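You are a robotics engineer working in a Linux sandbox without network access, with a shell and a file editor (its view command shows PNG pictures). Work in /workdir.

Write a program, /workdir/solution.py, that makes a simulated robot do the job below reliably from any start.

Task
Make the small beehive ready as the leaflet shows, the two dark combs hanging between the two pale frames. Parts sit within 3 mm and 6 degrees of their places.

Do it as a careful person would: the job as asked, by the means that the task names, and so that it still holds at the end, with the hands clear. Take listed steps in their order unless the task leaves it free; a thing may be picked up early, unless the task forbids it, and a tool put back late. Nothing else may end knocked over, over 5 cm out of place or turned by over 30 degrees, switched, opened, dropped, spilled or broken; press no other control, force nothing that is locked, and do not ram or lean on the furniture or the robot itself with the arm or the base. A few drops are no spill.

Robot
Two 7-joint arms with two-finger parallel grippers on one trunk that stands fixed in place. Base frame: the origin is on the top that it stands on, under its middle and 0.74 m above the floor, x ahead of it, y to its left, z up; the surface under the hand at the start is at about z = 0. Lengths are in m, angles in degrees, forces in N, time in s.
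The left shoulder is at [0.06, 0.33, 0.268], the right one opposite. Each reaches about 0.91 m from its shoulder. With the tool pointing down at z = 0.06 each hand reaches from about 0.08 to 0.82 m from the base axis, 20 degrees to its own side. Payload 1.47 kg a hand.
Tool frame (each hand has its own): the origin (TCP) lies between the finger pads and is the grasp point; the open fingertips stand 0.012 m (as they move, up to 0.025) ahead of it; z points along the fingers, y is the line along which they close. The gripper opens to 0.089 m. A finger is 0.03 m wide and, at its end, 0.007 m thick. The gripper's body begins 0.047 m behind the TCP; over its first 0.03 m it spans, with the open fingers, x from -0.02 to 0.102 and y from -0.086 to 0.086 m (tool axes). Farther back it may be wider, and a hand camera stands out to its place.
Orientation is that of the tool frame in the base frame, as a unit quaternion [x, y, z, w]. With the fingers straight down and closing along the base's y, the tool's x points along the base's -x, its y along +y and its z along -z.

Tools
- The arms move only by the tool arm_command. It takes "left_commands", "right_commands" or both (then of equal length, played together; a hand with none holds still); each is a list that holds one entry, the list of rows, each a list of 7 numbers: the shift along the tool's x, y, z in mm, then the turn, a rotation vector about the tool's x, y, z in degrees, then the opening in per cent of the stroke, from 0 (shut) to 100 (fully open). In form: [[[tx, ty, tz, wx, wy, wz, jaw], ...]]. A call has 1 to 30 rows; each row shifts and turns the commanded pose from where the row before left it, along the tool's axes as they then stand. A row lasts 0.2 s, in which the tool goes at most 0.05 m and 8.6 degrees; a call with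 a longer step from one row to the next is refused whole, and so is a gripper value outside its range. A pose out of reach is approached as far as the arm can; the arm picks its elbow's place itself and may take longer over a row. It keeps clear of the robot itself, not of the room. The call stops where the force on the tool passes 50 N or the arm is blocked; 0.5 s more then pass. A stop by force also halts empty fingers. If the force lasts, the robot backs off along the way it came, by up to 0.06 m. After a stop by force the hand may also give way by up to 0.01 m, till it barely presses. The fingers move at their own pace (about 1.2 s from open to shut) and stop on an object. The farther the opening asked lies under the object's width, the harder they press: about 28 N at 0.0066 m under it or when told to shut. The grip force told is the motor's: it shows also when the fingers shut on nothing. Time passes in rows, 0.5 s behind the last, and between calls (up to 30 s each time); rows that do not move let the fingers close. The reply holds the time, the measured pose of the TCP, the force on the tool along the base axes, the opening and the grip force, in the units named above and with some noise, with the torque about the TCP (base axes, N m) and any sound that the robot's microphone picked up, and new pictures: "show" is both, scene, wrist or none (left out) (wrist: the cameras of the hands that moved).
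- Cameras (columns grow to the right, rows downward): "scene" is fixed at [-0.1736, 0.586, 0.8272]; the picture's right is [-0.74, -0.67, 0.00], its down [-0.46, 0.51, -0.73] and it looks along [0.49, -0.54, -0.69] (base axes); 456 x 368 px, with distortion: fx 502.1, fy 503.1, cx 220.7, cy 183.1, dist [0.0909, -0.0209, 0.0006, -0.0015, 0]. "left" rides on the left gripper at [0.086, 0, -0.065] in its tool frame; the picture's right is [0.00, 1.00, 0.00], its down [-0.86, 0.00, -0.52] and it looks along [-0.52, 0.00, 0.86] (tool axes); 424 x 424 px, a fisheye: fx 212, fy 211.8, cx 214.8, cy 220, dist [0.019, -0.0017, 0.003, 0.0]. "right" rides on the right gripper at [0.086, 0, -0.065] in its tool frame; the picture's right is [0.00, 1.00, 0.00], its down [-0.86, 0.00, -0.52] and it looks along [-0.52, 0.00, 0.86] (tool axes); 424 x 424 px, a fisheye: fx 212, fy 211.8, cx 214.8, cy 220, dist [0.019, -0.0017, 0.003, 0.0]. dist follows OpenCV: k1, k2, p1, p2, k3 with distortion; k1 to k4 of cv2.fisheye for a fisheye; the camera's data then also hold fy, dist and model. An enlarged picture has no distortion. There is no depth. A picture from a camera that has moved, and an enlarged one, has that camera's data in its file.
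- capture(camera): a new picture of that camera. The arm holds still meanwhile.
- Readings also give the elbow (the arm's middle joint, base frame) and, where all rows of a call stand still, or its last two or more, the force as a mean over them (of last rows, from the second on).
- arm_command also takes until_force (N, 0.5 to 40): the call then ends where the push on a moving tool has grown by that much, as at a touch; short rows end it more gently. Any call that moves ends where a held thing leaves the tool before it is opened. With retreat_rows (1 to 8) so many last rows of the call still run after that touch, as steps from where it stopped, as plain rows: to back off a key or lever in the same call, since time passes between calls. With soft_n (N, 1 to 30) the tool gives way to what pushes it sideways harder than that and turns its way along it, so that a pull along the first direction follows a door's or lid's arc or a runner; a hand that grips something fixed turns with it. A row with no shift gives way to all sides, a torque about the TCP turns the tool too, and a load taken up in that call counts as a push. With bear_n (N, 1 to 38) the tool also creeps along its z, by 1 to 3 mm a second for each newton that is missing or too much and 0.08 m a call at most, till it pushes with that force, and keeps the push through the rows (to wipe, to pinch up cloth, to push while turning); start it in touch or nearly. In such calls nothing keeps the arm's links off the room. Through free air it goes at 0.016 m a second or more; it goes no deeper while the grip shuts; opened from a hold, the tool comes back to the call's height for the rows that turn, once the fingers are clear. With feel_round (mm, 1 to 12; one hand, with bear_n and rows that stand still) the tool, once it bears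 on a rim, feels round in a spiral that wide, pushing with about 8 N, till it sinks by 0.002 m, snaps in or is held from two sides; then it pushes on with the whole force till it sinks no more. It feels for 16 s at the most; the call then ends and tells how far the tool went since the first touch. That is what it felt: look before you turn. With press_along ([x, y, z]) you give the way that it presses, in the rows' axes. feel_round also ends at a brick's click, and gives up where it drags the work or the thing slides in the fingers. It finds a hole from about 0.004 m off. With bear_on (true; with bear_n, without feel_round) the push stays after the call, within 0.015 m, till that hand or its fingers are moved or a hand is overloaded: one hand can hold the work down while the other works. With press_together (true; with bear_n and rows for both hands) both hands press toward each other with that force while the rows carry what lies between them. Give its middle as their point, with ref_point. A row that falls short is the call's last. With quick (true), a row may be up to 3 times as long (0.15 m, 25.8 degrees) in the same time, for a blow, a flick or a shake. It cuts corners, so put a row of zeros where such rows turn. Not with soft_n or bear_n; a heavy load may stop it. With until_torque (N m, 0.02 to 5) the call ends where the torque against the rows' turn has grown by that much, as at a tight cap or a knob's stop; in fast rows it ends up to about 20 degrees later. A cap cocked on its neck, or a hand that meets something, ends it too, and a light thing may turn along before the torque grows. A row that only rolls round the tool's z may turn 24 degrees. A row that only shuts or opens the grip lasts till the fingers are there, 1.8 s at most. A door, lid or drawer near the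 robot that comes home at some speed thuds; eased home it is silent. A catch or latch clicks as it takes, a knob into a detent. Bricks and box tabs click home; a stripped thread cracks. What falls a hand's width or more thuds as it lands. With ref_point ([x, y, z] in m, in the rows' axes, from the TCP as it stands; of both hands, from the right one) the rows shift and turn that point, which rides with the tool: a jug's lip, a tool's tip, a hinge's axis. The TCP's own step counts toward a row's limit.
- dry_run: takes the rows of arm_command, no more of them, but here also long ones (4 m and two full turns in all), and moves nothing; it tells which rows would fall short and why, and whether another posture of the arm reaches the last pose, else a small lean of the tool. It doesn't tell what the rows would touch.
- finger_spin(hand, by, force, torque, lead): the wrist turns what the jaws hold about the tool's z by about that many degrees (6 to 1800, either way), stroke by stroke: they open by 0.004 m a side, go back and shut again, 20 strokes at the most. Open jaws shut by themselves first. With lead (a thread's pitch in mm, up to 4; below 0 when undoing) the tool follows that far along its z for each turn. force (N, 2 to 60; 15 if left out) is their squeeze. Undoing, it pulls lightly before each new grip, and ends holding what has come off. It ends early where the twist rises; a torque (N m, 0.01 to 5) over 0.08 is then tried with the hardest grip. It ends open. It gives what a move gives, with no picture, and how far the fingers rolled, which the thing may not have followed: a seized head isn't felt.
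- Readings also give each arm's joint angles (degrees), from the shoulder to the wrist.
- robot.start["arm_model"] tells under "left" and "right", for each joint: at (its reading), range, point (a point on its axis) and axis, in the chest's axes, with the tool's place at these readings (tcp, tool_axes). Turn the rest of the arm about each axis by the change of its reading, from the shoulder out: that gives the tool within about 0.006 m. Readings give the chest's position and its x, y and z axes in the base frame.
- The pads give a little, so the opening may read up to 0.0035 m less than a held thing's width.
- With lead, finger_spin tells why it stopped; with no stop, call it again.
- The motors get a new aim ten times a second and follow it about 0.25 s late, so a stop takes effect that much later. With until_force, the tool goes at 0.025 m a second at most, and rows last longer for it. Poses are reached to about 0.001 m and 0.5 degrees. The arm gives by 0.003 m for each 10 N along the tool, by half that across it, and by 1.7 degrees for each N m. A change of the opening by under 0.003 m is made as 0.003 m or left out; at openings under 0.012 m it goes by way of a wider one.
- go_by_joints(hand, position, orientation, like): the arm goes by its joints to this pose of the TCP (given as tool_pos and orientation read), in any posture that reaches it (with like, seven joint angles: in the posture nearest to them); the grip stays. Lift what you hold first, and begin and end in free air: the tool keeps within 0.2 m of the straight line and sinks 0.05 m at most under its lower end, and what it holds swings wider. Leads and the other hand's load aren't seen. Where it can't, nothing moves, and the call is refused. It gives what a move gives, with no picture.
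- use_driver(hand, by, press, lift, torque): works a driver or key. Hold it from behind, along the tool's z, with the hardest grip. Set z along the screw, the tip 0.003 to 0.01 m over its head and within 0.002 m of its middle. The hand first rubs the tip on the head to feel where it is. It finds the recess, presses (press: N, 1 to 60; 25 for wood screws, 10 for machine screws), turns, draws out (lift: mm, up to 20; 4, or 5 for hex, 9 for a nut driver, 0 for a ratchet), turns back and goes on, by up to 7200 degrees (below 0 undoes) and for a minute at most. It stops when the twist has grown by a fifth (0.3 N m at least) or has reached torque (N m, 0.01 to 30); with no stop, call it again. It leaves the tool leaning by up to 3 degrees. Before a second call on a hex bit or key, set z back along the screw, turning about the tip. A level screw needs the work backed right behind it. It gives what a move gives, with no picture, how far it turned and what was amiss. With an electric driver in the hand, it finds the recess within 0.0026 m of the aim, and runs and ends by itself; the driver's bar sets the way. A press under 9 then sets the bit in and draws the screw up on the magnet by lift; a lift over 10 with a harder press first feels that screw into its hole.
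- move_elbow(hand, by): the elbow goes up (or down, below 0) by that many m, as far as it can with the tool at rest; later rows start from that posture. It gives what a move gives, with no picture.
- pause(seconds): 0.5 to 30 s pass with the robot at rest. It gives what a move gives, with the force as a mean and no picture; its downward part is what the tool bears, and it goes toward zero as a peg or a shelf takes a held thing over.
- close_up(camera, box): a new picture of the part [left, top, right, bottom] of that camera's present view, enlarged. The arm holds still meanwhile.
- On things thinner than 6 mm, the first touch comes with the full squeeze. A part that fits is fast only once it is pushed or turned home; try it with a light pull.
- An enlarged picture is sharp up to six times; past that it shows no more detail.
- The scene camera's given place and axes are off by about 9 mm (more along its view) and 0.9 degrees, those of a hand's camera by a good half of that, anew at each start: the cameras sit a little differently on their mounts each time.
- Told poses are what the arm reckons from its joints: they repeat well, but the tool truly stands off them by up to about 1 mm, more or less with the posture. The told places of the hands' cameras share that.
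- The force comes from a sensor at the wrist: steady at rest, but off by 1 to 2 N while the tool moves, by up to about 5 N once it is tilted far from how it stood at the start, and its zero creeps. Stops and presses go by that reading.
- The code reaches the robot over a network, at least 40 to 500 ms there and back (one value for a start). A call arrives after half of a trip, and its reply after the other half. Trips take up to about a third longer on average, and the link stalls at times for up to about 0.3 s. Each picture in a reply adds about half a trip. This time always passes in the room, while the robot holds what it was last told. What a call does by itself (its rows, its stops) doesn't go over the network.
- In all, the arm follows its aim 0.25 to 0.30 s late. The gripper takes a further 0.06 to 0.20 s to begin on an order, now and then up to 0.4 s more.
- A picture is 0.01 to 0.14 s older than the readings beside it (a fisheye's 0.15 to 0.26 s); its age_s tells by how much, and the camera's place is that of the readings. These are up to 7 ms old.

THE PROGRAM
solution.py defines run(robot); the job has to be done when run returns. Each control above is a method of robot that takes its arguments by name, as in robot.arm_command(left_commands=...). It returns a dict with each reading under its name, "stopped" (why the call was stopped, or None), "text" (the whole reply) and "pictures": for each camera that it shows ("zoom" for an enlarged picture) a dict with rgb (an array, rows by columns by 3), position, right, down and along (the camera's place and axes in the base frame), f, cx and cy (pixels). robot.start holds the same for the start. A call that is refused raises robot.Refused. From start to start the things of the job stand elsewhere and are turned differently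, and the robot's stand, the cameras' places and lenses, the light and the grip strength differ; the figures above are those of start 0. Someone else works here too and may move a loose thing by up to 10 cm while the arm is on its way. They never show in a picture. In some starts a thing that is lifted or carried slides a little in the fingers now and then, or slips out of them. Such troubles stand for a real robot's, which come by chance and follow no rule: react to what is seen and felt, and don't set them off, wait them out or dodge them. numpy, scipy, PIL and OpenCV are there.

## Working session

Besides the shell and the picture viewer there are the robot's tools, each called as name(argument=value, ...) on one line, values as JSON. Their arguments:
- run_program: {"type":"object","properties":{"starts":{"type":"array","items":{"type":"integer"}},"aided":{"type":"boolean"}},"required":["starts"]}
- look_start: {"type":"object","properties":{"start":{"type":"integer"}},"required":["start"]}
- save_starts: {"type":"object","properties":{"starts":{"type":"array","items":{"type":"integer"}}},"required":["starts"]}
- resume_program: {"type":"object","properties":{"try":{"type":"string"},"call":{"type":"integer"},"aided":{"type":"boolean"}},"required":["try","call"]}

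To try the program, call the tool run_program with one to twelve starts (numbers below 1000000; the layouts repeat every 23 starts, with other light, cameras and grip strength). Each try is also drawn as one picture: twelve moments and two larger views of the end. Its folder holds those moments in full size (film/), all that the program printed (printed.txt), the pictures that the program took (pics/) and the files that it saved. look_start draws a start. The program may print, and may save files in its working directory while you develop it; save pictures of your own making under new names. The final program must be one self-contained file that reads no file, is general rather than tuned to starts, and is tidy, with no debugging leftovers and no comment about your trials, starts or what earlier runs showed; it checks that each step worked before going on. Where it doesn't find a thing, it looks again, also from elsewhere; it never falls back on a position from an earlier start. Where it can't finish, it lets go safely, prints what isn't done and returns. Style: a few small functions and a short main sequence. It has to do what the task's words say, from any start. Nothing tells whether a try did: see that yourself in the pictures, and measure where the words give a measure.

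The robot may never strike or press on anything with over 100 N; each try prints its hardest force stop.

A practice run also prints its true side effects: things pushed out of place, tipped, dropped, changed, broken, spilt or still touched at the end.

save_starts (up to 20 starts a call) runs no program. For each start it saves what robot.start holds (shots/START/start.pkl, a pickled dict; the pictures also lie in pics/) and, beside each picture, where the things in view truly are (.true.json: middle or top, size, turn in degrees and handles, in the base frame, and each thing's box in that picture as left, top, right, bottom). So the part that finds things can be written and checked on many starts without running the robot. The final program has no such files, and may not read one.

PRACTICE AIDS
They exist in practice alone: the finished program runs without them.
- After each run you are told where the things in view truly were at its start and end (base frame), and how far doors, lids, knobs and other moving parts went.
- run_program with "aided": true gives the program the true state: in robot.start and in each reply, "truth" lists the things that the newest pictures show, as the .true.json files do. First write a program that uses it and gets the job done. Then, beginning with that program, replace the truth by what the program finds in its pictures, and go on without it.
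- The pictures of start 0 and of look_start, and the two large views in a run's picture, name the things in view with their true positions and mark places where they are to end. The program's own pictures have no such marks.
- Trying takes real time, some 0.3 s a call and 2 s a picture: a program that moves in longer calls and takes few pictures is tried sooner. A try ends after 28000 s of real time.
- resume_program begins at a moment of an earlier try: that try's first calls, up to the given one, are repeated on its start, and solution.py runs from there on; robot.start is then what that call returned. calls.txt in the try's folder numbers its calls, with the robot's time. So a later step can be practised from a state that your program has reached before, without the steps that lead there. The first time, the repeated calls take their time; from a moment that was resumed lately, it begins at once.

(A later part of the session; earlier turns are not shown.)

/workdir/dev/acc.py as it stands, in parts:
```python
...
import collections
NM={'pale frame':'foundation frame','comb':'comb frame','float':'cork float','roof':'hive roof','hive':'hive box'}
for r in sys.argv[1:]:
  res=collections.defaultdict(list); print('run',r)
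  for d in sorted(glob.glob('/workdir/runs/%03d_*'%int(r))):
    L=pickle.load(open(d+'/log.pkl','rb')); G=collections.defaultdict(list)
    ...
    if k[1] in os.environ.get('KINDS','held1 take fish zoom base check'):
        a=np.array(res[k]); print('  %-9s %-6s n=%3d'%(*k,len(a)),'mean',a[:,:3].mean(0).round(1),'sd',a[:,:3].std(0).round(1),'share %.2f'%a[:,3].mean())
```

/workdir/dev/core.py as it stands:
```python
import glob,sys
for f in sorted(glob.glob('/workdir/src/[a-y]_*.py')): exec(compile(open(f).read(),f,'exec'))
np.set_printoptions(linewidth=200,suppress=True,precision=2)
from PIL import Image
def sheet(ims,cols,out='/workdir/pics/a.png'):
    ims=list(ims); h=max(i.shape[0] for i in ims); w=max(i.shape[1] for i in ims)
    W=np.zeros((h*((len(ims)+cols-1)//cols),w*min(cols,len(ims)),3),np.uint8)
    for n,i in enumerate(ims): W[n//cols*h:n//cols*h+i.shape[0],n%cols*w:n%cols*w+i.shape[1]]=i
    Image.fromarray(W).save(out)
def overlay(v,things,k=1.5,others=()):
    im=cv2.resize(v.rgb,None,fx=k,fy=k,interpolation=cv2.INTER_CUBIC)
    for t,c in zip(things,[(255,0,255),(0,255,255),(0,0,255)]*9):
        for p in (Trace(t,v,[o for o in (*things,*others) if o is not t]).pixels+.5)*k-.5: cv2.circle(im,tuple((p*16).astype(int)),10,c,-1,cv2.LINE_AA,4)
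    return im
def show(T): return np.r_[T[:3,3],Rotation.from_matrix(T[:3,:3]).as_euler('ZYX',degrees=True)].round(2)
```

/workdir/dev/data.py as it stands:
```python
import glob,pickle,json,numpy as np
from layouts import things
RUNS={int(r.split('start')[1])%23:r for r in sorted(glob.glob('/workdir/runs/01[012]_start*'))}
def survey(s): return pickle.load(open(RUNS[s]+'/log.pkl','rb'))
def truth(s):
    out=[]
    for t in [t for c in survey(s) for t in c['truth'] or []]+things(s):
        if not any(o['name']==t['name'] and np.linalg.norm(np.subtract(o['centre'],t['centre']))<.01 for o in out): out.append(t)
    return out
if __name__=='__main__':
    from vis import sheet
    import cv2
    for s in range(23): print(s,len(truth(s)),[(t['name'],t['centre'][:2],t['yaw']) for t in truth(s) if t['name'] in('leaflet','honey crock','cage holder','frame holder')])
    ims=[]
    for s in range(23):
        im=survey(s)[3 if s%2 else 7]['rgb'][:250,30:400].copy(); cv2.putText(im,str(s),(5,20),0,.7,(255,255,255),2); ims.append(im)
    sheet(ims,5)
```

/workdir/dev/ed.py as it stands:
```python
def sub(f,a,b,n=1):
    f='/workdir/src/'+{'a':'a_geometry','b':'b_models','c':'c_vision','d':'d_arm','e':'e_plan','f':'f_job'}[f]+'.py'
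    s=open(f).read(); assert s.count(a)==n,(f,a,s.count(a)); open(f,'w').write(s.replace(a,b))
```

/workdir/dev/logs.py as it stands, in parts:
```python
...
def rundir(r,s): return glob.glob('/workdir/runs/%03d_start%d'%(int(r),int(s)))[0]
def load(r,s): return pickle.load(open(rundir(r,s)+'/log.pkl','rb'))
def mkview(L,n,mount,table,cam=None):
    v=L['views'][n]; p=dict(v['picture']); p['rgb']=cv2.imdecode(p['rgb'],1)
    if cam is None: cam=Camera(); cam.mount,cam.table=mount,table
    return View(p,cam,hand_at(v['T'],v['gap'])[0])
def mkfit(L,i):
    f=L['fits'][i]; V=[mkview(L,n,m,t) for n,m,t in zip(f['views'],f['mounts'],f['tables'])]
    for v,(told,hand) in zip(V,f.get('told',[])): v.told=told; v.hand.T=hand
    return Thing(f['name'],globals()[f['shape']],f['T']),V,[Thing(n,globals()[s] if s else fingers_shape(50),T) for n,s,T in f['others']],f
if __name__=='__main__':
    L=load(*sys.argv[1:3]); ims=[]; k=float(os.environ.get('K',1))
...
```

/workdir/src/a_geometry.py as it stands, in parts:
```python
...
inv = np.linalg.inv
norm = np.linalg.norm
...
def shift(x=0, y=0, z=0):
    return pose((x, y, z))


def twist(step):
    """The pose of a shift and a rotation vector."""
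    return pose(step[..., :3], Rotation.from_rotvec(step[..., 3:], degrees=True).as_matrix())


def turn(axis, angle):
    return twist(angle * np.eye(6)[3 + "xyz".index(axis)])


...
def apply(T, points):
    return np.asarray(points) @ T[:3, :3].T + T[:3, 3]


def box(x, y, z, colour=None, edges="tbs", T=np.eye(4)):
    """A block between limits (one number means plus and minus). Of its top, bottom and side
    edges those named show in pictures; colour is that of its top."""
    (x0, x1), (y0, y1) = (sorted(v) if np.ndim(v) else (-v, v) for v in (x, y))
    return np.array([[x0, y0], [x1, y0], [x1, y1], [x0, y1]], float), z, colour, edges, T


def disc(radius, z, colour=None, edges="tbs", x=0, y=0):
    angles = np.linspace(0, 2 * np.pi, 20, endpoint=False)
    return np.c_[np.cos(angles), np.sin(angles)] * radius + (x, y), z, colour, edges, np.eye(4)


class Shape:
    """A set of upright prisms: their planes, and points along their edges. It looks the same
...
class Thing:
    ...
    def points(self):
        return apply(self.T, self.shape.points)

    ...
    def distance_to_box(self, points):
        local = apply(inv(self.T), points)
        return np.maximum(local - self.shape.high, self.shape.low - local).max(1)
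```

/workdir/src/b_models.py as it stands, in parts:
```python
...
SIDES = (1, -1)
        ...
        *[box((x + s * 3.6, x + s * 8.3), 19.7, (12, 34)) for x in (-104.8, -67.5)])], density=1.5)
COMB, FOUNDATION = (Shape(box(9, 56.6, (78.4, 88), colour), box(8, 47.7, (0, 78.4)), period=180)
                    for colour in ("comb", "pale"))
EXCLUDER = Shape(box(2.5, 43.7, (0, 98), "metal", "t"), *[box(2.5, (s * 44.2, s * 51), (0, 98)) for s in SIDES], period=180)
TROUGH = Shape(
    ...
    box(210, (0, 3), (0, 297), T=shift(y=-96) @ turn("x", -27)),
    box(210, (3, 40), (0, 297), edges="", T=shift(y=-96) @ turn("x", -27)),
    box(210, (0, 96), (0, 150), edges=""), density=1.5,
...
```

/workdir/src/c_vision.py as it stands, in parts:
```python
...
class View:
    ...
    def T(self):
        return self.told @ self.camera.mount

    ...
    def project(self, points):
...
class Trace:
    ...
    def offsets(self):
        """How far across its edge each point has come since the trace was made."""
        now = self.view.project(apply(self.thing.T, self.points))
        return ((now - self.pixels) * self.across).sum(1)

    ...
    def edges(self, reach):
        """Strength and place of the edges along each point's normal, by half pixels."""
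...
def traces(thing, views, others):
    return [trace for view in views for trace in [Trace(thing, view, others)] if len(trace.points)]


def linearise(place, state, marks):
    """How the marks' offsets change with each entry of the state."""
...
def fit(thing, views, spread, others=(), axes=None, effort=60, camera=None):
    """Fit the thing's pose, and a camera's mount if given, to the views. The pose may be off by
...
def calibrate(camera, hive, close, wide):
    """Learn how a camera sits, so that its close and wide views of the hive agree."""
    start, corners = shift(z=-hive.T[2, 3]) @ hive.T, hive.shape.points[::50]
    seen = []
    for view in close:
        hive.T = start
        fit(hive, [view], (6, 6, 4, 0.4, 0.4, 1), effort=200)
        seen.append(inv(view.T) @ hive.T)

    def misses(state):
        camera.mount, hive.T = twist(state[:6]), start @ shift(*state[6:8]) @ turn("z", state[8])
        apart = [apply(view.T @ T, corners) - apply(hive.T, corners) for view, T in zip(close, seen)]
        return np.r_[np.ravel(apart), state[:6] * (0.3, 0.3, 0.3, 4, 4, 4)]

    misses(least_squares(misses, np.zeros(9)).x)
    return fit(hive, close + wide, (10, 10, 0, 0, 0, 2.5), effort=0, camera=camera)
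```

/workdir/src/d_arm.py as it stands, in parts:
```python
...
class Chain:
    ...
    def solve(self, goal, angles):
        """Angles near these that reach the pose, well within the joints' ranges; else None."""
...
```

```bash
cd /workdir/dev; export OMP_NUM_THREADS=1; cat > /tmp/e3.py <<'EOF'
from ed import sub
sub('b','box(210, (3, 40), (0, 297), edges=""','box(210, (3, 40), (22, 297), edges=""')
sub('c','''    """Learn how a camera sits, so that its close and wide views of the hive agree."""
    start, corners = shift(z=-hive.T[2, 3]) @ hive.T, hive.shape.points[::50]
    seen = []
    for view in close:
        hive.T = start
        fit(hive, [view], (6, 6, 4, 0.4, 0.4, 1), effort=200)
        seen.append(inv(view.T) @ hive.T)
''','''    """Learn which way round the hive stands, and how a camera sits, so that its views of the hive agree."""
    options, corners = [], hive.shape.points[::50]
    for start in [shift(z=-hive.T[2, 3]) @ hive.T @ turn("z", yaw) for yaw in (0, 180)]:
        shares, seen = 0, []
        for view in close:
            hive.T = start
            shares += np.nan_to_num(fit(hive, [view], (6, 6, 4, 0.4, 0.4, 1), effort=200))
            seen.append(inv(view.T) @ hive.T)
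        options.append((shares, start, seen))
    _, start, seen = max(options, key=lambda option: option[0])
''')
EOF
PYTHONPATH=. python3 /tmp/e3.py; for s in 26 33 37 44; do echo "-- $s"; awk '/===== feed bung/,/TROUBLE/' ../runs/027_start$s/log.txt | sed 's/  */ /g; s/\[ /[/g; s/ \]/]/g' | grep -v '\*\|hive' | cut -c1-130 | tail -14; done
```

```text
-- 26
 837.6 fit#443 crown board [111] share 0.75 d [-0. 0. -0. 0. 0. -0.] at [335.9 -231.2 111.4 -14.5 -0.3 -0.] 
 837.6 fit#445 feed bung [111] share 0.62 d [0. 0. 0. 0. 0. 0.] at [414.8 -251.5 128.5 -134.2 0.3 0.7] 
 837.6 fit#447 feed bung [111] share 0.62 d [0. -0. -0. 0. 0. 0.] at [414.8 -251.5 128.4 -134.2 0.3 0.6] 
 838.9 r ar 1 [414. -252.6 154.8 45.8 -0.9 -179.7] gap 34.9 F [-0.1 -0.5 -0.3] 
 839.7 r ar 1 [413.9 -252.8 154.5 45.8 -0.4 -179.4] gap 34.9 F [-0.1 -0.6 -0.3] 
 841.1 r ar 4 3 [414.3 -253.1 149.2 45.8 -0.5 -179.4] gap 34.9 F [-0.1 -0.5 -0.3] 
 842.6 r ar 15 3 [414.2 -253. 148.2 45.8 -0.4 -179.4] gap 34.9 F [-0.2 -0.8 0.] STOP row 5 (right hand): touch
 850.5 r ar 2 [410. -253.5 143.1 45.6 -0.1 179.8] gap 34.9 F [0.2 1.5 0.6] STOP row 2 (right hand): it sank and bears again, or is
 851.5 r ar 1 [409.9 -254.8 142.9 45.6 -0.1 179.8] gap 43.5 F [-0.2 -0.5 -0.2] 
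 853.1 r ar 5 [409.7 -254.6 167.1 45.6 -0.1 179.8] gap 43.5 F [0. -0.5 -0.5] 
 854.5 r ar 4 [409.8 -254.7 226.8 45.6 -0.1 179.8] gap 43.5 F [0. -0.8 -0.8] 
 857.2 fit#453 feed bung [113] share 0.15 d [-0. -0. 0.2 0. 0. 0.] at [413.3 -249.8 114.7 -134.1 0.3 0.] 
 857.2 fit#455 feed bung [113] share 0.68 d [-0. -0. -0.1 -0. 0. -0.] at [411. -253.1 112.1 -134.3 -0.1 0.2] 
 857.2 TROUBLE it does not sit right
-- 33
 841.6 fit#491 crown board [108] share 0.74 d [0. -0. 0. 0. 0. -0.] at [348.9 -229.5 111.8 -171. -0.4 0.1] 
 841.6 fit#493 feed bung [108] share 0.73 d [0. -0. -0. -0. -0. -0.] at [268.1 -242.6 127.9 69.6 0.4 0.5] 
 841.6 fit#495 feed bung [108] share 0.73 d [0. -0. -0. -0. -0. -0.] at [268.1 -242.6 127.9 69.6 0.4 0.5] 
 843.2 r ar 1 [267.2 -242.4 159.3 9.2 12.2 -179.9] gap 35.5 F [0.2 0. -0.4] 
 844.1 r ar 1 [265.7 -242.8 159.1 9.2 12.2 -179.9] gap 35.5 F [0.1 0.1 -0.3] 
 845.1 r ar 1 [267.2 -242.6 159. 9.2 12.2 -179.9] gap 35.5 F [0. 0.3 -0.2] 
 846.9 r ar 4 3 [267.3 -242.5 154.4 9.2 12.2 -179.9] gap 35.5 F [0. -0.2 0.3] STOP row 4 (right hand): touch
 856.1 r ar 2 [269.3 -242.8 151.8 8.5 12.4 179.9] gap 35.2 F [-0.1 -0.8 0.8] STOP row 2 (right hand): it sank and bears again, or 
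 857.4 r ar 1 [269.3 -242.7 151.7 8.5 12.4 179.9] gap 44.0 F [0.1 -0.2 -0.1] 
 859.1 r ar 5 [274.4 -242.3 175.1 8.5 12.4 179.9] gap 44.0 F [0.2 0.1 -0.4] 
 860.5 r ar 3 [286.7 -240.4 233.4 8.5 12.4 179.9] gap 44.0 F [0.2 0. -0.3] 
 863.6 fit#501 feed bung [110] share 0.16 d [-0.2 -0. -0.1 0. -0.2 0.] at [265.4 -241.2 115.7 68.9 0. -0.2] 
 863.6 fit#503 feed bung [110] share 0.25 d [-0. -0.1 -0. -0. 0. 0.] at [272.6 -243.5 115.6 69.2 3.4 4.] 
 863.6 TROUBLE it does not sit right
-- 37
1059.9 fit#563 crown board [139] share 0.75 d [-0. 0. 0. 0. 0. 0.] at [301.3 43.1 112.4 -175.9 -0.5 -0.] 
1059.9 fit#565 feed bung [139] share 0.65 d [-0. -0. 0. -0. 0. 0.] at [220. 36.3 129.9 -55.9 0.1 -0.2] 
1059.9 fit#567 feed bung [139] share 0.65 d [0. -0. -0. -0. -0. 0.] at [220. 36.3 129.9 -55.9 0.1 -0.2] 
1061.6 l ar 1 [220.6 38.9 157.5 -26. -0.1 179.6] gap 34.8 F [-0.7 0.3 0.1] 
1062.6 l ar 1 [219.9 38.3 157.4 -26. 0.7 179.4] gap 34.8 F [-0.7 0.4 0.1] 
1064.4 l ar 5 3 [219.4 39. 151.4 -26. 0.7 179.4] gap 34.8 F [-0.7 0.3 0.1] 
1065.9 l ar 15 3 [219.4 39. 150.2 -26. 0.7 179.4] gap 34.8 F [-1. 0.4 0.1] STOP row 4 (left hand): touch
1083.8 l ar 2 [213.4 43.8 144.6 -23.8 0.2 179.4] gap 34.8 F [-0.7 -1.9 7.6] 
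1085.7 l ar 1 [213.2 44.1 144.5 -23.8 0.2 179.4] gap 43.6 F [-0.7 0.3 0.] 
1087.5 l ar 5 [212.8 46.2 164.8 -24.4 0.1 179.4] gap 43.6 F [-0.6 0.4 0.1] 
1089.1 l ar 4 [213.6 46.7 224.9 -24.4 0.1 179.4] gap 43.6 F [-0.5 0.3 0.] 
1092.3 fit#573 feed bung [141] share 0.14 d [-0. 0. -0.1 -0. 0. -0.] at [218.1 39.7 114.7 -57. 0.2 -0.6] 
1092.3 fit#575 feed bung [141] share 0.69 d [-0.1 0. -0.1 0. 0. -0.] at [213.2 42.8 112.8 -55.9 -0.2 0.1] 
1092.3 TROUBLE it does not sit right
-- 44
 840.9 r ar 6 5 [262. 221.3 164.5 -78.6 24.1 179.5] gap 36.1 F [-0.3 0.6 0.5] 
 842.1 fit#443 crown board [110] share 0.76 d [-0. -0. 0. 0. 0. -0.] at [338.9 197.2 112.1 162.1 -0.5 0.1] 
 842.1 fit#445 crown board [110] share 0.78 d [0. -0. 0. -0. -0. -0.] at [338.8 196.6 112.3 161.7 -0.5 0.1] 
 842.1 fit#447 feed bung [110] share 0.75 d [0. -0. -0. -0. -0. 0.] at [260.9 223.5 129.4 -78.4 0.1 -0.3] 
 842.1 fit#449 feed bung [110] share 0.75 d [0. -0. -0. -0. 0. 0.] at [260.9 223.6 129.4 -78.4 0.1 -0.3] 
 843.7 r ar 1 [262.8 220.2 160.2 -78.3 24.1 179.] gap 36.1 F [-0.2 0.9 0.5] 
 845.6 r ar 4 3 [262.4 220.1 154.8 -78.3 24.1 179.] gap 36.1 F [-0.6 0.8 1.2] STOP row 4 (right hand): touch
 856.9 r ar 2 [261.8 218. 147.9 -77.9 24.4 179.7] gap 36.1 F [-1.1 1.2 1.] STOP row 2 (right hand): it sank and bears again, or is
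 858.2 r ar 1 [261.7 217.9 147.8 -77.9 24.2 179.7] gap 44.8 F [-0.7 1.1 0.3] 
 859.9 r ar 5 [264.1 208.2 169.3 -77.9 24.2 179.7] gap 44.8 F [-0.5 1.1 0.] 
 861.3 r ar 3 [269.4 184.2 224.5 -77.9 24.3 179.8] gap 44.8 F [0.1 1. -0.1] 
 864.4 fit#455 feed bung [112] share 0.13 d [-0.2 -0.3 0.2 -0.1 0. 0.] at [263. 217.3 115.7 -77.8 0.1 -0.5] 
 864.4 fit#457 feed bung [112] share 0.72 d [-0. 0.1 -0.1 -0. 0. -0.] at [261.1 220.3 112.5 -77.6 -0.2 0.1] 
 864.4 TROUBLE it does not sit right
```

```bash
cd /workdir/dev; export OMP_NUM_THREADS=1; python3 - <<'EOF'
from data import truth
for t in truth(3): print(t['name'],t['size'],t['centre'][2],t['foot_top_z'],{k:v for k,v in t.items() if k not in('name','size','centre','yaw','tilt','foot_top_z','box')})
EOF
K=1.1 C=3 python3 logs.py 27 37 563+565 575 $(grep "fit#.*crown" ../runs/027_start37/log.txt | sed -n '6p;12p;22p' | sed 's/.*fit#\([0-9]*\).*/\1/') && echo ok
```

```text
hive box [0.246, 0.165, 0.12] 0.06 [0.0, 0.12] {}
foundation frame [0.018, 0.114, 0.088] 0.062 [0.018, 0.106] {}
comb frame [0.02, 0.114, 0.088] 0.062 [0.018, 0.106] {}
comb frame [0.02, 0.114, 0.088] 0.062 [0.018, 0.106] {}
foundation frame [0.018, 0.114, 0.088] 0.062 [0.018, 0.106] {}
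queen excluder [0.005, 0.102, 0.098] 0.061 [0.012, 0.11] {}
entrance slide [0.05, 0.018, 0.06] 0.005 [-0.014, 0.023] {}
feeder trough [0.047, 0.1, 0.097] 0.049 [0.0, 0.097] {}
cork float [0.038, 0.038, 0.09] 0.045 [0.0, 0.09] {}
cork float [0.038, 0.038, 0.09] 0.045 [0.0, 0.09] {}
crown board [0.232, 0.122, 0.023] 0.012 [0.0, 0.023] {}
queen cage [0.024, 0.024, 0.054] 0.027 [0.0, 0.054] {}
feed bung [0.036, 0.036, 0.02] 0.01 [0.0, 0.021] {}
hive roof [0.27, 0.16, 0.057] 0.029 [0.0, 0.057] {}
cage holder [0.036, 0.104, 0.05] 0.025 [0.0, 0.05] {}
frame holder [0.24, 0.128, 0.101] 0.051 [0.0, 0.101] {}
leaflet [0.42, 0.193, 0.265] 0.133 [0.0, 0.265] {}
ok
```

View /workdir/pics/a.png

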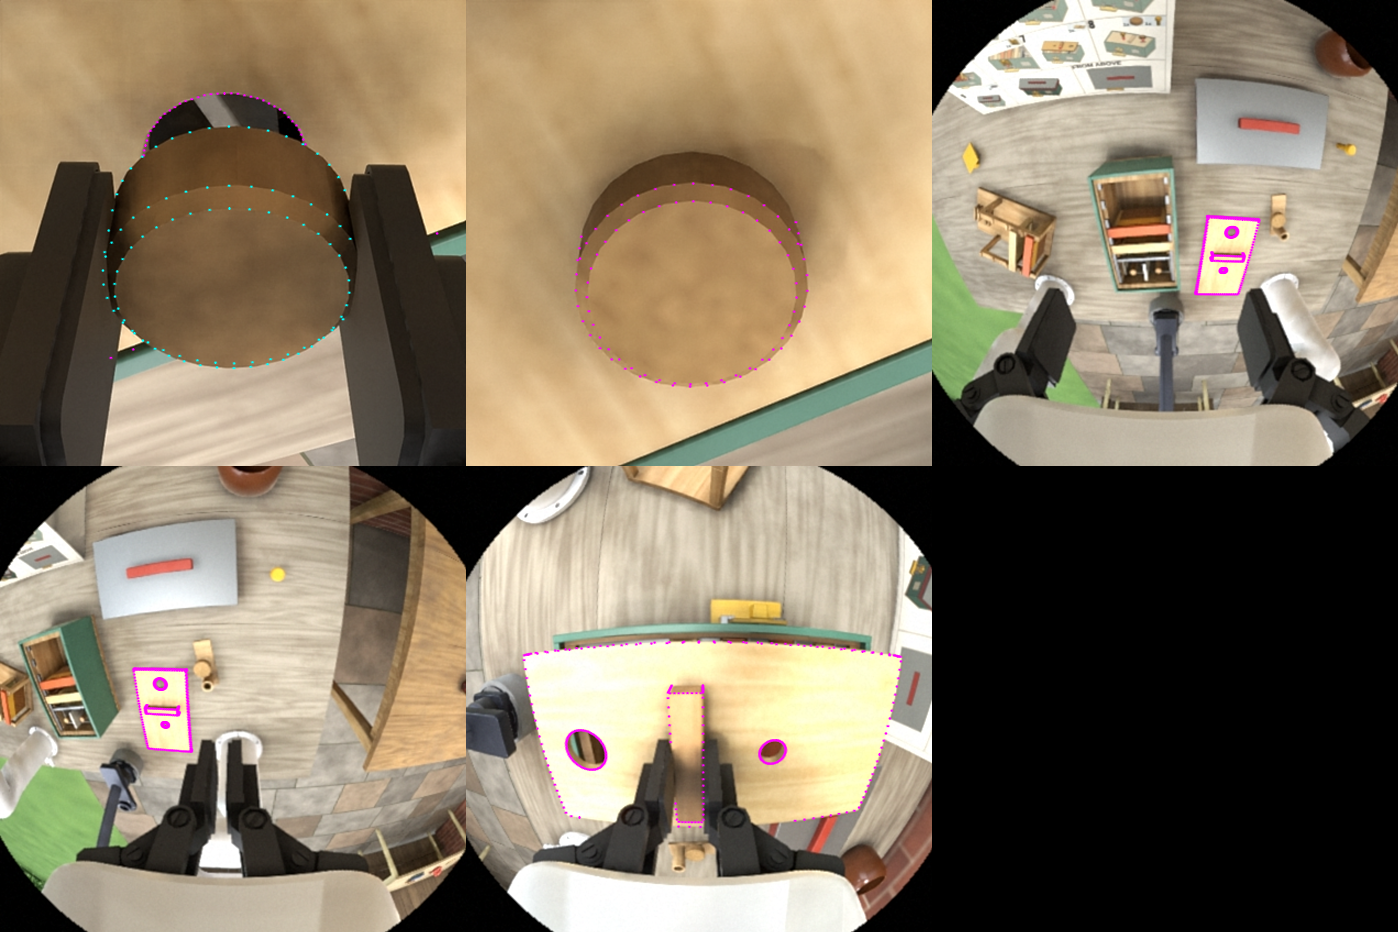

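```bash
cd /workdir/dev; export OMP_NUM_THREADS=1; cat > ba.py <<'EOF'
"""joint least squares for a shape's dimensions, over logged close views and true centres"""
from logs import *
import collections
from scipy.spatial import cKDTree
NM={'pale frame':'foundation frame','comb':'comb frame','float':'cork float','roof':'hive roof','hive':'hive box'}
S=SIDES
M={
'crown board':('CROWN',dict(x=116,y=61,t=6.5,h0=9.7,h1=25.3,hy=39.7,top=23,x1=81.6,r1=13.5,x2=-30.8,r2=8),lambda p:Shape(box(p.x,p.y,(0,p.t)),box((p.h0,p.h1),p.hy,(p.t,p.top)),disc(p.r1,(p.t,p.t+.01),edges='t',x=p.x1),disc(p.r2,(p.t,p.t+.01),edges='t',x=p.x2))),
'entrance slide':('SLIDE',dict(x=25,t=3.6,h=60,kx=6.9,ky=18,k0=38.5,k1=58.5,w=1.3,pitch=5.7,s0=5,s1=23.5),lambda p:Shape(box(p.x,(-p.t,0),(0,p.h)),box(p.kx,(-p.ky,-p.t),(p.k0,p.k1)),*[box((x-p.w,x+p.w),(-p.t-.01,-p.t),(p.s0,p.s1)) for x in np.arange(-2.5,3)*p.pitch])),
'queen excluder':('EXCLUDER',dict(t=2.5,yi=43.7,yo=51,h=98),lambda p:Shape(box(p.t,p.yi,(0,p.h),edges='t'),*[box(p.t,(s*(p.yi+.5),s*p.yo),(0,p.h)) for s in S])),
'pale frame':('FOUNDATION',dict(t=9,y=56.6,z=78.4,h=88,bt=8,by=47.7),lambda p:Shape(box(p.t,p.y,(p.z,p.h)),box(p.bt,p.by,(0,p.z)))),
'comb':('COMB',dict(t=9,y=56.6,z=78.4,h=88,bt=8,by=47.7),lambda p:Shape(box(p.t,p.y,(p.z,p.h)),box(p.bt,p.by,(0,p.z)))),
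'feeder trough':('TROUGH',dict(xi=21.1,xo=23.4,yi=47.7,yo=50,h=69.5,hx=20.5,hy=2.4,top=97),lambda p:Shape(*[b for s in S for b in (box((s*p.xi,s*p.xo),p.yo,(0,p.h)),box(p.xi,(s*p.yi,s*p.yo),(0,p.h),edges='t'))],box(p.hx,p.hy,(2,p.top)),box(p.xo,p.yo,(0,2.3),edges='b'))),
'float':('FLOAT',dict(x=18.9,t=9.8,r=6.1,z=89,rt=5,top=90),lambda p:Shape(box(p.x,p.x,(0,p.t)),disc(p.r,(p.t,p.z)),disc(p.rt,(p.z,p.top),edges='t'))),
'feed bung':('BUNG',dict(r0=12.8,z0=5.5,r=18.2,z1=17.7,rt=16.3,top=19.8),lambda p:Shape(disc(p.r0,(0,p.z0)),disc(p.r,(p.z0,p.z1)),disc(p.rt,(p.z1,p.top),edges='t'),density=1)),
'queen cage':('CAGE',dict(r0=7,z0=39.5,r=12,z1=52,rt=10,top=54),lambda p:Shape(disc(p.r0,(0,p.z0)),disc(p.r,(p.z0,p.z1)),disc(p.rt,(p.z1,p.top),edges='t'),density=1)),
'roof':('ROOF',dict(x=135,y=80,z0=35,z1=37,xi=133,yi=78,hx=59,hy=9.5,top=57),lambda p:Shape(box(p.x,p.y,(p.z0,p.z1)),box(p.xi,p.yi,(0,p.z0)),box(p.hx,p.hy,(p.z1,p.top)))),
}
class P:
    def __init__(s,d): s.__dict__.update(d)
def collect(name,runs,limit=110):
    out=[]
    for d in [d for r in runs for d in sorted(glob.glob('/workdir/runs/%03d_*'%r))]:
        L=pickle.load(open(d+'/log.pkl','rb')); G={}; count=collections.Counter()
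        for i,f in enumerate(L['fits']):
            if f['name']==name and not f['effort'] and len(f['views'])==1: G.setdefault(f['views'][0],i)
        for n,i in G.items():
            f=L['fits'][i]; v=L['views'][n]; tr=[t for t in v['truth'] or [] if t['name']==NM.get(name,name)]
            if not tr or not f['share']>.45: continue
            m=apply(f['T'],globals()[f['shape']].middle); c=min((np.multiply(t['centre'],1000) for t in tr),key=lambda c:norm(c-m))
            kind='held' if f['axes'] is not None else 'base' if not f['spread'][3] else 'check' if tuple(f['spread'])==(3,3,3,2,2,2) else 'take'
            count[kind]+=1
            if norm(c-m)>6 or count[kind]>4: continue
            th,V,O,f=mkfit(L,i); O=[o for o in O if o.distance_to_box(th.points).min()<100 and not(o.name=='crown board' and kind=='check')]
            out.append([th,V,O,f['axes'],f['spread'],kind,c,v['T'][:3,:3],th.T])
    return out[::max(1,round(len(out)/limit))]
def adjust(name,runs,fixed=(),rounds=6):
    _,p0,make=M[name]; p=dict(p0); keys=[k for k in p if k not in fixed]; C=collect(name,runs)
    for it in range(rounds+1):
        shape=make(P(p)); alt=[make(P({**p,k:p[k]+1e-4})) for k in keys]; tree=cKDTree(np.c_[shape.points])
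        H=np.eye(len(keys))*2.; g=-2.*np.array([p[k]-p0[k] for k in keys]); res=collections.defaultdict(list)
        for case in C:
            th,V,O,axes,spread,kind,c,R,T=case; th.shape=shape; th.T=T; A=shift(*th.middle) if axes is None else axes
            sp=np.array(spread,float); 
            def place(s): th.T=A@twist(s*sp)@inv(A)@T
            marks=traces(th,V,O)
            if not marks or len(marks[0].points)<25: continue
            mk=marks[0]; J=linearise(place,np.zeros(6),marks); idx=tree.query(mk.points)[1]; pts=mk.points; D=[]
            for a in alt: mk.points=a.points[idx]; D.append(mk.offsets()/1e-4)
            mk.points=pts; D=np.array(D); reach=4 if it<2 else 2.5 if 0 else 3
            st,pl=mk.edges(reach); b=np.argmax(st*np.exp(-(pl/reach)**2),axis=1); st,pl=(a[np.arange(len(a)),b] for a in (st,pl))
            Jc=np.array([(apply(A@twist(e*1e-3*sp)@inv(A)@T,shape.middle)-th.middle)/1e-3 for e in np.eye(6)]); Dc=np.array([T[:3,:3]@(a.middle-shape.middle)/1e-4 for a in alt]); rc=c-th.middle
            s=np.zeros(6)
            for _ in range(5):
                w=st/(1+((s@J-pl)/(reach/4))**2)*.2
                Hp=J*w@J.T+Jc@Jc.T/.6**2+np.eye(6)*2; s=np.linalg.solve(Hp,J*w@pl+Jc@rc/.6**2)
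            X=D*w@J.T+Dc@Jc.T/.6**2
            H+=D*w@D.T+Dc@Dc.T/.6**2-X@np.linalg.solve(Hp,X.T); g+=D*w@(pl-s@J)+Dc@(rc-s@Jc)/.6**2
            place(s); case[8]=th.T
            if it in(0,rounds):
                for _ in range(3): q=fit(th,V,spread,O,axes,0)
                res[kind].append([*(c-th.middle)@R,q])
        if res:
            for k in sorted(res):
                a=np.array(res[k]); a=a[~np.isnan(a).any(1)]; print('  %-6s n=%3d'%(k,len(a)),'mean',a[:,:3].mean(0).round(1),'sd',a[:,:3].std(0).round(1),'share %.2f'%a[:,3].mean(),flush=True)
        if it==rounds: break
        for k,d in zip(keys,np.linalg.solve(H,g)): p[k]+=float(np.clip(1.5*d,-1,1))
        if it in(0,rounds-3,rounds-1): print(name,{k:round(v,2) for k,v in p.items()},flush=True)
if __name__=='__main__':
    runs=list(map(int,os.environ.get('R','25 27').split()))
    for a in sys.argv[1:]:
        a,*fixed=a.split(':'); adjust(next(n for n in M if a in n),runs,fixed,int(os.environ.get('N',8)))
EOF
(timeout 570 python3 ba.py crown excluder > /tmp/ba1.txt 2>&1 &) ; timeout 570 python3 ba.py slide pale; cat /tmp/ba1.txt
```

```text
  check  n= 19 mean [ 0.5  0.3 -1.2] sd [0.8 0.6 0.5] share 0.70
  held   n= 49 mean [ 1.   0.4 -0.5] sd [0.6 0.6 0.4] share 0.74
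  take   n= 45 mean [ 0.4  0.3 -0.7] sd [0.8 0.6 0.6] share 0.79
entrance slide {'x': 24.89, 't': 3.48, 'h': 59.74, 'kx': 6.84, 'ky': 17.96, 'k0': 38.6, 'k1': 58.57, 'w': 1.26, 'pitch': 5.65, 's0': 5.24, 's1': 23.6}
entrance slide {'x': 24.94, 't': 3.42, 'h': 59.9, 'kx': 6.8, 'ky': 17.74, 'k0': 38.63, 'k1': 58.81, 'w': 1.26, 'pitch': 5.65, 's0': 5.21, 's1': 23.63}
entrance slide {'x': 24.94, 't': 3.43, 'h': 59.91, 'kx': 6.8, 'ky': 17.71, 'k0': 38.57, 'k1': 58.82, 'w': 1.26, 'pitch': 5.65, 's0': 5.21, 's1': 23.65}
  check  n= 19 mean [-0.   0.2 -0.1] sd [0.7 0.6 0.4] share 0.72
  held   n= 49 mean [0.1 0.4 0.2] sd [0.6 0.6 0.5] share 0.77
  take   n= 45 mean [-0.1  0.3 -0. ] sd [0.7 0.6 0.6] share 0.79
  check  n= 48 mean [ 0.1 -0.  -0.1] sd [0.4 0.2 0.5] share 0.86
  held   n= 57 mean [ 0.8  0.  -0.7] sd [0.7 0.5 0.6] share 0.80
  take   n= 49 mean [-0.   0.2  0.2] sd [0.8 0.5 0.5] share 0.73
pale frame {'t': 8.92, 'y': 56.75, 'z': 78.49, 'h': 87.52, 'bt': 7.75, 'by': 47.96}
pale frame {'t': 8.92, 'y': 56.71, 'z': 78.93, 'h': 87.85, 'bt': 7.75, 'by': 47.7}
pale frame {'t': 8.92, 'y': 56.71, 'z': 78.92, 'h': 87.85, 'bt': 7.73, 'by': 47.73}
  check  n= 48 mean [-0.  -0.   0.1] sd [0.3 0.1 0.5] share 0.86
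  held   n= 57 mean [ 0.2  0.  -0.2] sd [0.6 0.3 0.6] share 0.80
  take   n= 49 mean [0.  0.1 0.1] sd [0.5 0.3 0.4] share 0.75
  base   n= 70 mean [-0.5  0.2 -0.3] sd [0.8 0.7 0.5] share 0.52
  check  n= 19 mean [0.1 0.1 0.1] sd [0.5 0.7 0.5] share 0.81
  held   n= 30 mean [-0.4  0.4  1.3] sd [0.6 0.8 0.6] share 0.75
  take   n= 19 mean [0.  0.3 0.4] sd [0.7 0.7 0.5] share 0.79
crown board {'x': 116.26, 'y': 61.06, 't': 6.92, 'h0': 9.41, 'h1': 24.85, 'hy': 39.67, 'top': 22.76, 'x1': 81.63, 'r1': 13.86, 'x2': -31.11, 'r2': 7.87}
crown board {'x': 116.01, 'y': 60.94, 't': 6.74, 'h0': 9.27, 'h1': 24.46, 'hy': 39.61, 'top': 22.33, 'x1': 81.58, 'r1': 14.33, 'x2': -31.15, 'r2': 7.92}
crown board {'x': 116.02, 'y': 60.95, 't': 6.65, 'h0': 9.25, 'h1': 24.43, 'hy': 39.62, 'top': 22.22, 'x1': 81.58, 'r1': 14.33, 'x2': -31.18, 'r2': 7.92}
  base   n= 70 mean [-0.2  0.2 -0.3] sd [0.4 0.6 0.3] share 0.78
  check  n= 19 mean [ 0.1  0.1 -0.4] sd [0.5 0.5 0.5] share 0.88
  held   n= 30 mean [-0.3  0.3  0.6] sd [0.6 0.6 0.6] share 0.82
  take   n= 19 mean [ 0.   0.2 -0.2] sd [0.7 0.6 0.5] share 0.87
  check  n= 23 mean [-0.   0.  -0.2] sd [0.4 0.8 0.4] share 0.77
  held   n= 30 mean [0.3 0.1 0.2] sd [0.6 0.7 0.5] share 0.75
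  take   n= 24 mean [0.2 0.2 0. ] sd [1.  0.5 0.2] share 0.74
queen excluder {'t': 2.43, 'yi': 43.51, 'yo': 50.92, 'h': 98.26}
queen excluder {'t': 2.43, 'yi': 43.29, 'yo': 50.99, 'h': 98.33}
queen excluder {'t': 2.43, 'yi': 43.25, 'yo': 51.01, 'h': 98.36}
```

```bash
cd /workdir/dev; export OMP_NUM_THREADS=1; sed -i 's/dict(x=116,y=61,t=6.5,h0=9.7,h1=25.3,hy=39.7,top=23,x1=81.6,r1=13.5,x2=-30.8,r2=8)/dict(x=116,y=61,t=6.6,h0=9.25,h1=24.4,hy=39.6,top=22.3,x1=81.6,r1=14.3,x2=-31.2,r2=7.9)/' ba.py; (timeout 570 python3 ba.py crown comb trough > /tmp/ba1.txt 2>&1 &) ; timeout 570 python3 ba.py float bung cage roof > /tmp/ba2.txt; sleep 20; cat /tmp/ba1.txt /tmp/ba2.txt | awk '/^[a-z]/{n[$1$2]++; if(n[$1$2]==3) print; p=(n[$1$2]==3); k=0; next} p&&k<4{print; k++}'
```

```text
crown board {'x': 116.02, 'y': 60.96, 't': 6.64, 'h0': 9.22, 'h1': 24.38, 'hy': 39.62, 'top': 22.2, 'x1': 81.59, 'r1': 14.34, 'x2': -31.2, 'r2': 7.92}
  base   n= 70 mean [-0.2  0.2 -0.3] sd [0.4 0.6 0.3] share 0.78
  check  n= 19 mean [ 0.2  0.1 -0.5] sd [0.5 0.5 0.5] share 0.88
  held   n= 30 mean [-0.3  0.3  0.6] sd [0.6 0.5 0.6] share 0.82
  take   n= 19 mean [ 0.   0.2 -0.2] sd [0.7 0.6 0.5] share 0.87
comb {'t': 8.95, 'y': 56.51, 'z': 78.41, 'h': 88.17, 'bt': 7.91, 'by': 48.29}
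  check  n= 44 mean [-0.1  0.   0.1] sd [0.4 0.1 0.4] share 0.72
  held   n= 52 mean [ 0.1  0.  -0.1] sd [0.6 0.3 0.6] share 0.80
  take   n= 44 mean [0.  0.1 0. ] sd [0.4 0.3 0.3] share 0.72
  base   n= 90 mean [-0.2 -0.  -0.2] sd [0.7 0.6 0.6] share 0.73
feeder trough {'xi': 20.74, 'xo': 23.43, 'yi': 47.28, 'yo': 49.93, 'h': 69.7, 'hx': 20.35, 'hy': 2.45, 'top': 96.6}
  base   n= 90 mean [-0.2 -0.  -0.1] sd [0.5 0.6 0.2] share 0.76
  check  n= 23 mean [-0.1 -0.1 -0.3] sd [0.7 0.5 0.5] share 0.83
  held   n= 23 mean [-0.  -0.1  0.5] sd [0.8 0.4 0.5] share 0.83
  take   n= 24 mean [ 0.   0.2 -0.1] sd [0.6 0.6 0.3] share 0.85
float {'x': 18.86, 't': 10.36, 'r': 6.04, 'z': 89.58, 'rt': 5.05, 'top': 90.66}
  check  n= 45 mean [ 0.1  0.  -0. ] sd [0.5 0.5 0.5] share 0.79
  held   n= 45 mean [0.3 0.  0.1] sd [0.6 0.5 0.5] share 0.74
  take   n= 47 mean [0.  0.2 0. ] sd [0.6 0.5 0.3] share 0.74
  check  n= 17 mean [ 0.4 -0.  -0.4] sd [0.7 0.5 0.5] share 0.68
feed bung {'r0': 12.08, 'z0': 6.37, 'r': 18.18, 'z1': 18.53, 'rt': 16.15, 'top': 20.54}
  check  n= 17 mean [ 0.2 -0.  -0.4] sd [0.7 0.5 0.5] share 0.74
  held   n= 25 mean [0.1 0.1 0.3] sd [0.6 0.6 0.4] share 0.75
  take   n= 27 mean [-0.   0.3  0.1] sd [0.6 0.6 0.4] share 0.73
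  check  n= 17 mean [-0.   0.3  0.5] sd [0.7 0.6 0.7] share 0.68
queen cage {'r0': 6.84, 'z0': 39.7, 'r': 12.07, 'z1': 51.87, 'rt': 10.08, 'top': 53.95}
  check  n= 17 mean [ 0.1  0.3 -0. ] sd [0.7 0.6 0.5] share 0.71
  held   n= 17 mean [0.5 0.4 0.2] sd [0.6 0.7 0.5] share 0.75
  take   n= 19 mean [0.4 0.3 0. ] sd [0.5 0.6 0.4] share 0.73
  check  n= 17 mean [ 0.1 -0.1 -0.5] sd [0.8 0.7 0.5] share 0.81
roof {'x': 134.4, 'y': 79.03, 'z0': 35.0, 'z1': 38.28, 'xi': 133.0, 'yi': 78.0, 'hx': 58.36, 'hy': 9.55, 'top': 56.25}
  check  n= 17 mean [ 0.1 -0.1 -0.1] sd [0.7 0.7 0.4] share 0.84
  held   n= 17 mean [-0.1  0.3  0.5] sd [0.7 0.7 0.5] share 0.84
  take   n= 18 mean [ 0.1  0.2 -0.4] sd [0.5 0.8 0.4] share 0.85
```

```bash
cd /workdir/dev; awk '/===== queen ex/,/TROUBLE/' ../runs/027_start31/log.txt | sed 's/  */ /g; s/\[ /[/g; s/ \]/]/g' | grep  'fit#.*exclu\|STOP' | cut -c1-130 | head -24
```

```text
 117.6 fit#12* queen excluder [18] share 0.65 d [-2.1 -0.3 -0.4 -0.2 -0.2 0.] at [317.8 322.3 11.6 -103.1 -0.1 0.2] 
 120.1 fit#13* queen excluder [19] share 0.68 d [-0.1 0.3 0.2 -0. 0. 0.] at [317.7 322.6 11.9 -103. -0.1 0.2] 
 120.1 fit#14 queen excluder [19] share 0.69 d [-0. 0. 0. -0. 0. 0.] at [317.7 322.6 11.9 -103. -0.1 0.2] 
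 120.1 fit#15* queen excluder [19] share 0.68 d [-0.2 0.3 0.2 -0. 0.1 0.] at [317.6 322.6 11.8 -103. -0.2 0.2] 
 120.1 fit#16 queen excluder [19] share 0.68 d [-0. -0. 0. 0. 0. 0.] at [317.6 322.6 11.8 -103. -0.2 0.2] 
 120.1 fit#17 queen excluder [18, 19] share 0.63 d [0. -0.1 -0. -0. -0. -0.] at [317.7 322.5 11.9 -103.1 -0.2 0.2] 
 136.8 fit#26* queen excluder [20, 21] share 0.75 d [0.4 -0.3 0.3 -0.3 -0.3 -0.4] at [325.6 -4.9 155. -176.6 0.2 -0.4] 
 136.8 fit#27 queen excluder [20, 21] share 0.74 d [0.1 -0. -0. -0. -0. -0.] at [325.6 -4.7 155. -176.6 0.2 -0.5] 
 136.8 fit#28* queen excluder [20, 21] share 0.74 d [0.5 -0.3 0.2 -0.3 -0.4 -0.4] at [325.5 -4.5 154.9 -176.6 0.1 -0.6] 
 136.8 fit#29 queen excluder [20, 21] share 0.73 d [0. -0. 0. -0. 0. -0.] at [325.6 -4.5 154.9 -176.6 0.2 -0.5] 
 143.7 fit#34* queen excluder [22] share 0.71 d [0.1 0.1 -0.3 0.1 -0.1 -0.] at [323.5 -7.5 109. -176.7 0.4 -0.] 
 143.7 fit#35 queen excluder [22] share 0.70 d [0.4 -0. -0.6 -0. -0.3 0.] at [323.5 -6.5 108.4 -176.6 0.4 -0.4] 
 143.7 fit#36* queen excluder [22] share 0.74 d [-0.7 0.1 0.3 0. 0.5 -0.] at [323.6 -9.1 109.5 -176.7 0.4 0.5] 
 143.7 fit#37 queen excluder [22] share 0.74 d [-0.1 0. 0.1 0. -0.1 0.] at [323.6 -9. 109.7 -176.7 0.4 0.5] 
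 147.2 l ar 12 3 [324. -7.8 204. -85.7 -1.1 179.6] gap 4.8 F [-0.2 0.7 0.3] STOP row 3 (left hand): touch
 149.1 fit#42* queen excluder [23] share 0.79 d [0.4 -0.3 -0.4 -0.1 -0.2 0.] at [324.7 -7. 106.8 -176.1 0.1 0.1] 
 149.1 fit#43 queen excluder [23] share 0.76 d [0.2 -0. -0.2 -0. -0.1 0.] at [324.7 -6.7 106.6 -176.1 0.1 0.] 
 149.1 fit#44* queen excluder [23] share 0.74 d [-0.8 -0.2 0.6 -0.1 0.5 0.] at [324.8 -9.1 107.8 -176.2 0.1 0.8] 
 149.1 fit#45 queen excluder [23] share 0.77 d [0. 0. -0. -0. -0. 0.] at [324.8 -9.1 107.8 -176.2 0.1 0.8] 
 151.8 l ar 13 3 [322.2 -8.3 204.3 -86.2 -1.1 179.8] gap 4.8 F [0. 0.1 0.2] STOP row 3 (left hand): touch
 153.7 fit#50* queen excluder [24] share 0.77 d [0.3 0.4 -0.1 -0.1 -0.2 0.1] at [322.4 -6. 106.7 -176.5 0. -0.2] 
 153.7 fit#51 queen excluder [24] share 0.72 d [0.1 0. -0.1 -0. -0. 0.] at [322.4 -5.9 106.6 -176.5 0. -0.2] 
 153.7 fit#52* queen excluder [24] share 0.78 d [-1.1 0.5 1.2 -0.1 0.8 0.] at [322.5 -8.8 108. -176.6 0. 0.8] 
 153.7 fit#53 queen excluder [24] share 0.80 d [-0. 0. 0. 0. -0. 0.] at [322.5 -8.8 108. -176.6 0. 0.8] 
```

```bash
cd /workdir/dev; export OMP_NUM_THREADS=1; K=1.3 C=3 python3 logs.py 27 31 17 43 53 && echo ok
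```

```text
ok
```

View /workdir/pics/a.png

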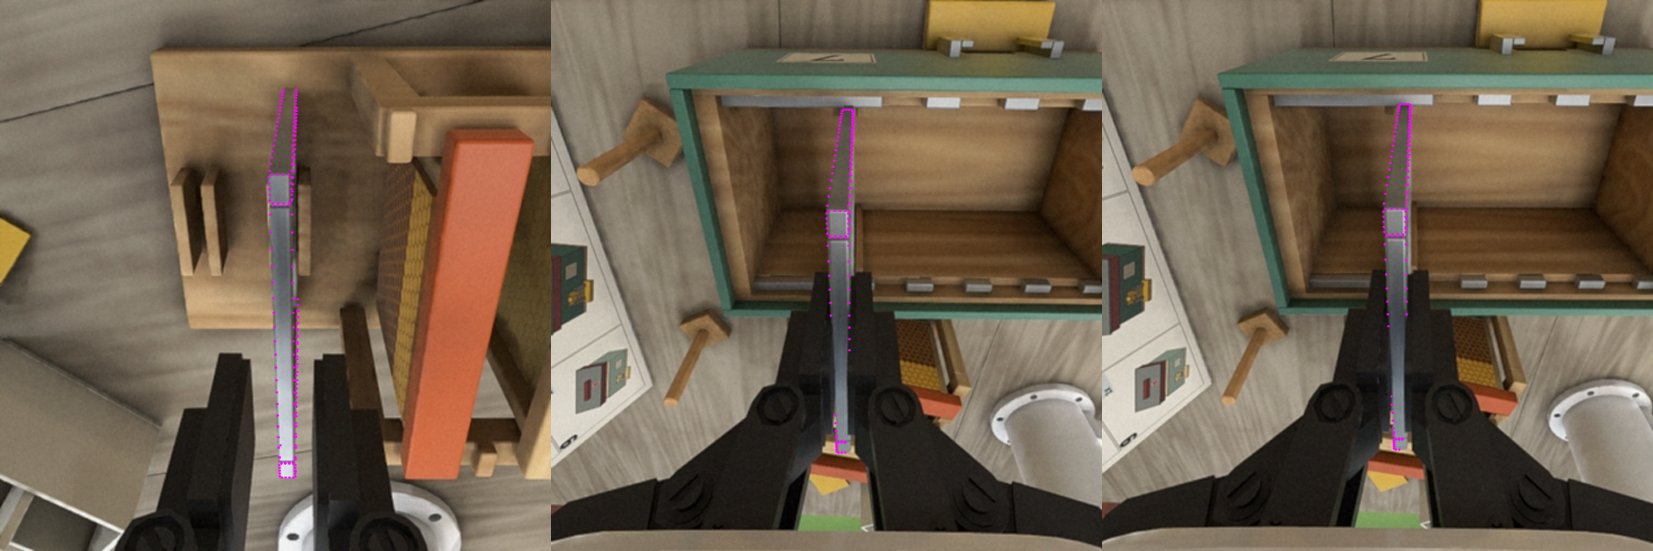

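```bash
cd /workdir/dev; export OMP_NUM_THREADS=1; python3 - <<'EOF'
from logs import *
ims=[]
def crop(r,s,n,P,half=45,k=5):
    L=load(r,s); f=L['fits'][-1]; v=mkview(L,n,np.eye(4),None); c=v.project(np.array(P,float)).round().astype(int)
    im=v.rgb[max(0,c[1]-half):c[1]+half,max(0,c[0]-half):c[0]+half]; ims.append(cv2.resize(im,None,fx=k,fy=k,interpolation=cv2.INTER_CUBIC))
crop(27,40,21,(240,-202,15),110,2.05)
for n in (22,25,26): crop(27,40,n,(165,10,60))
for n in (2,3): crop(27,31,n,(319,323,61))
sheet(ims,3)
EOF
```

```text
(no output)
```

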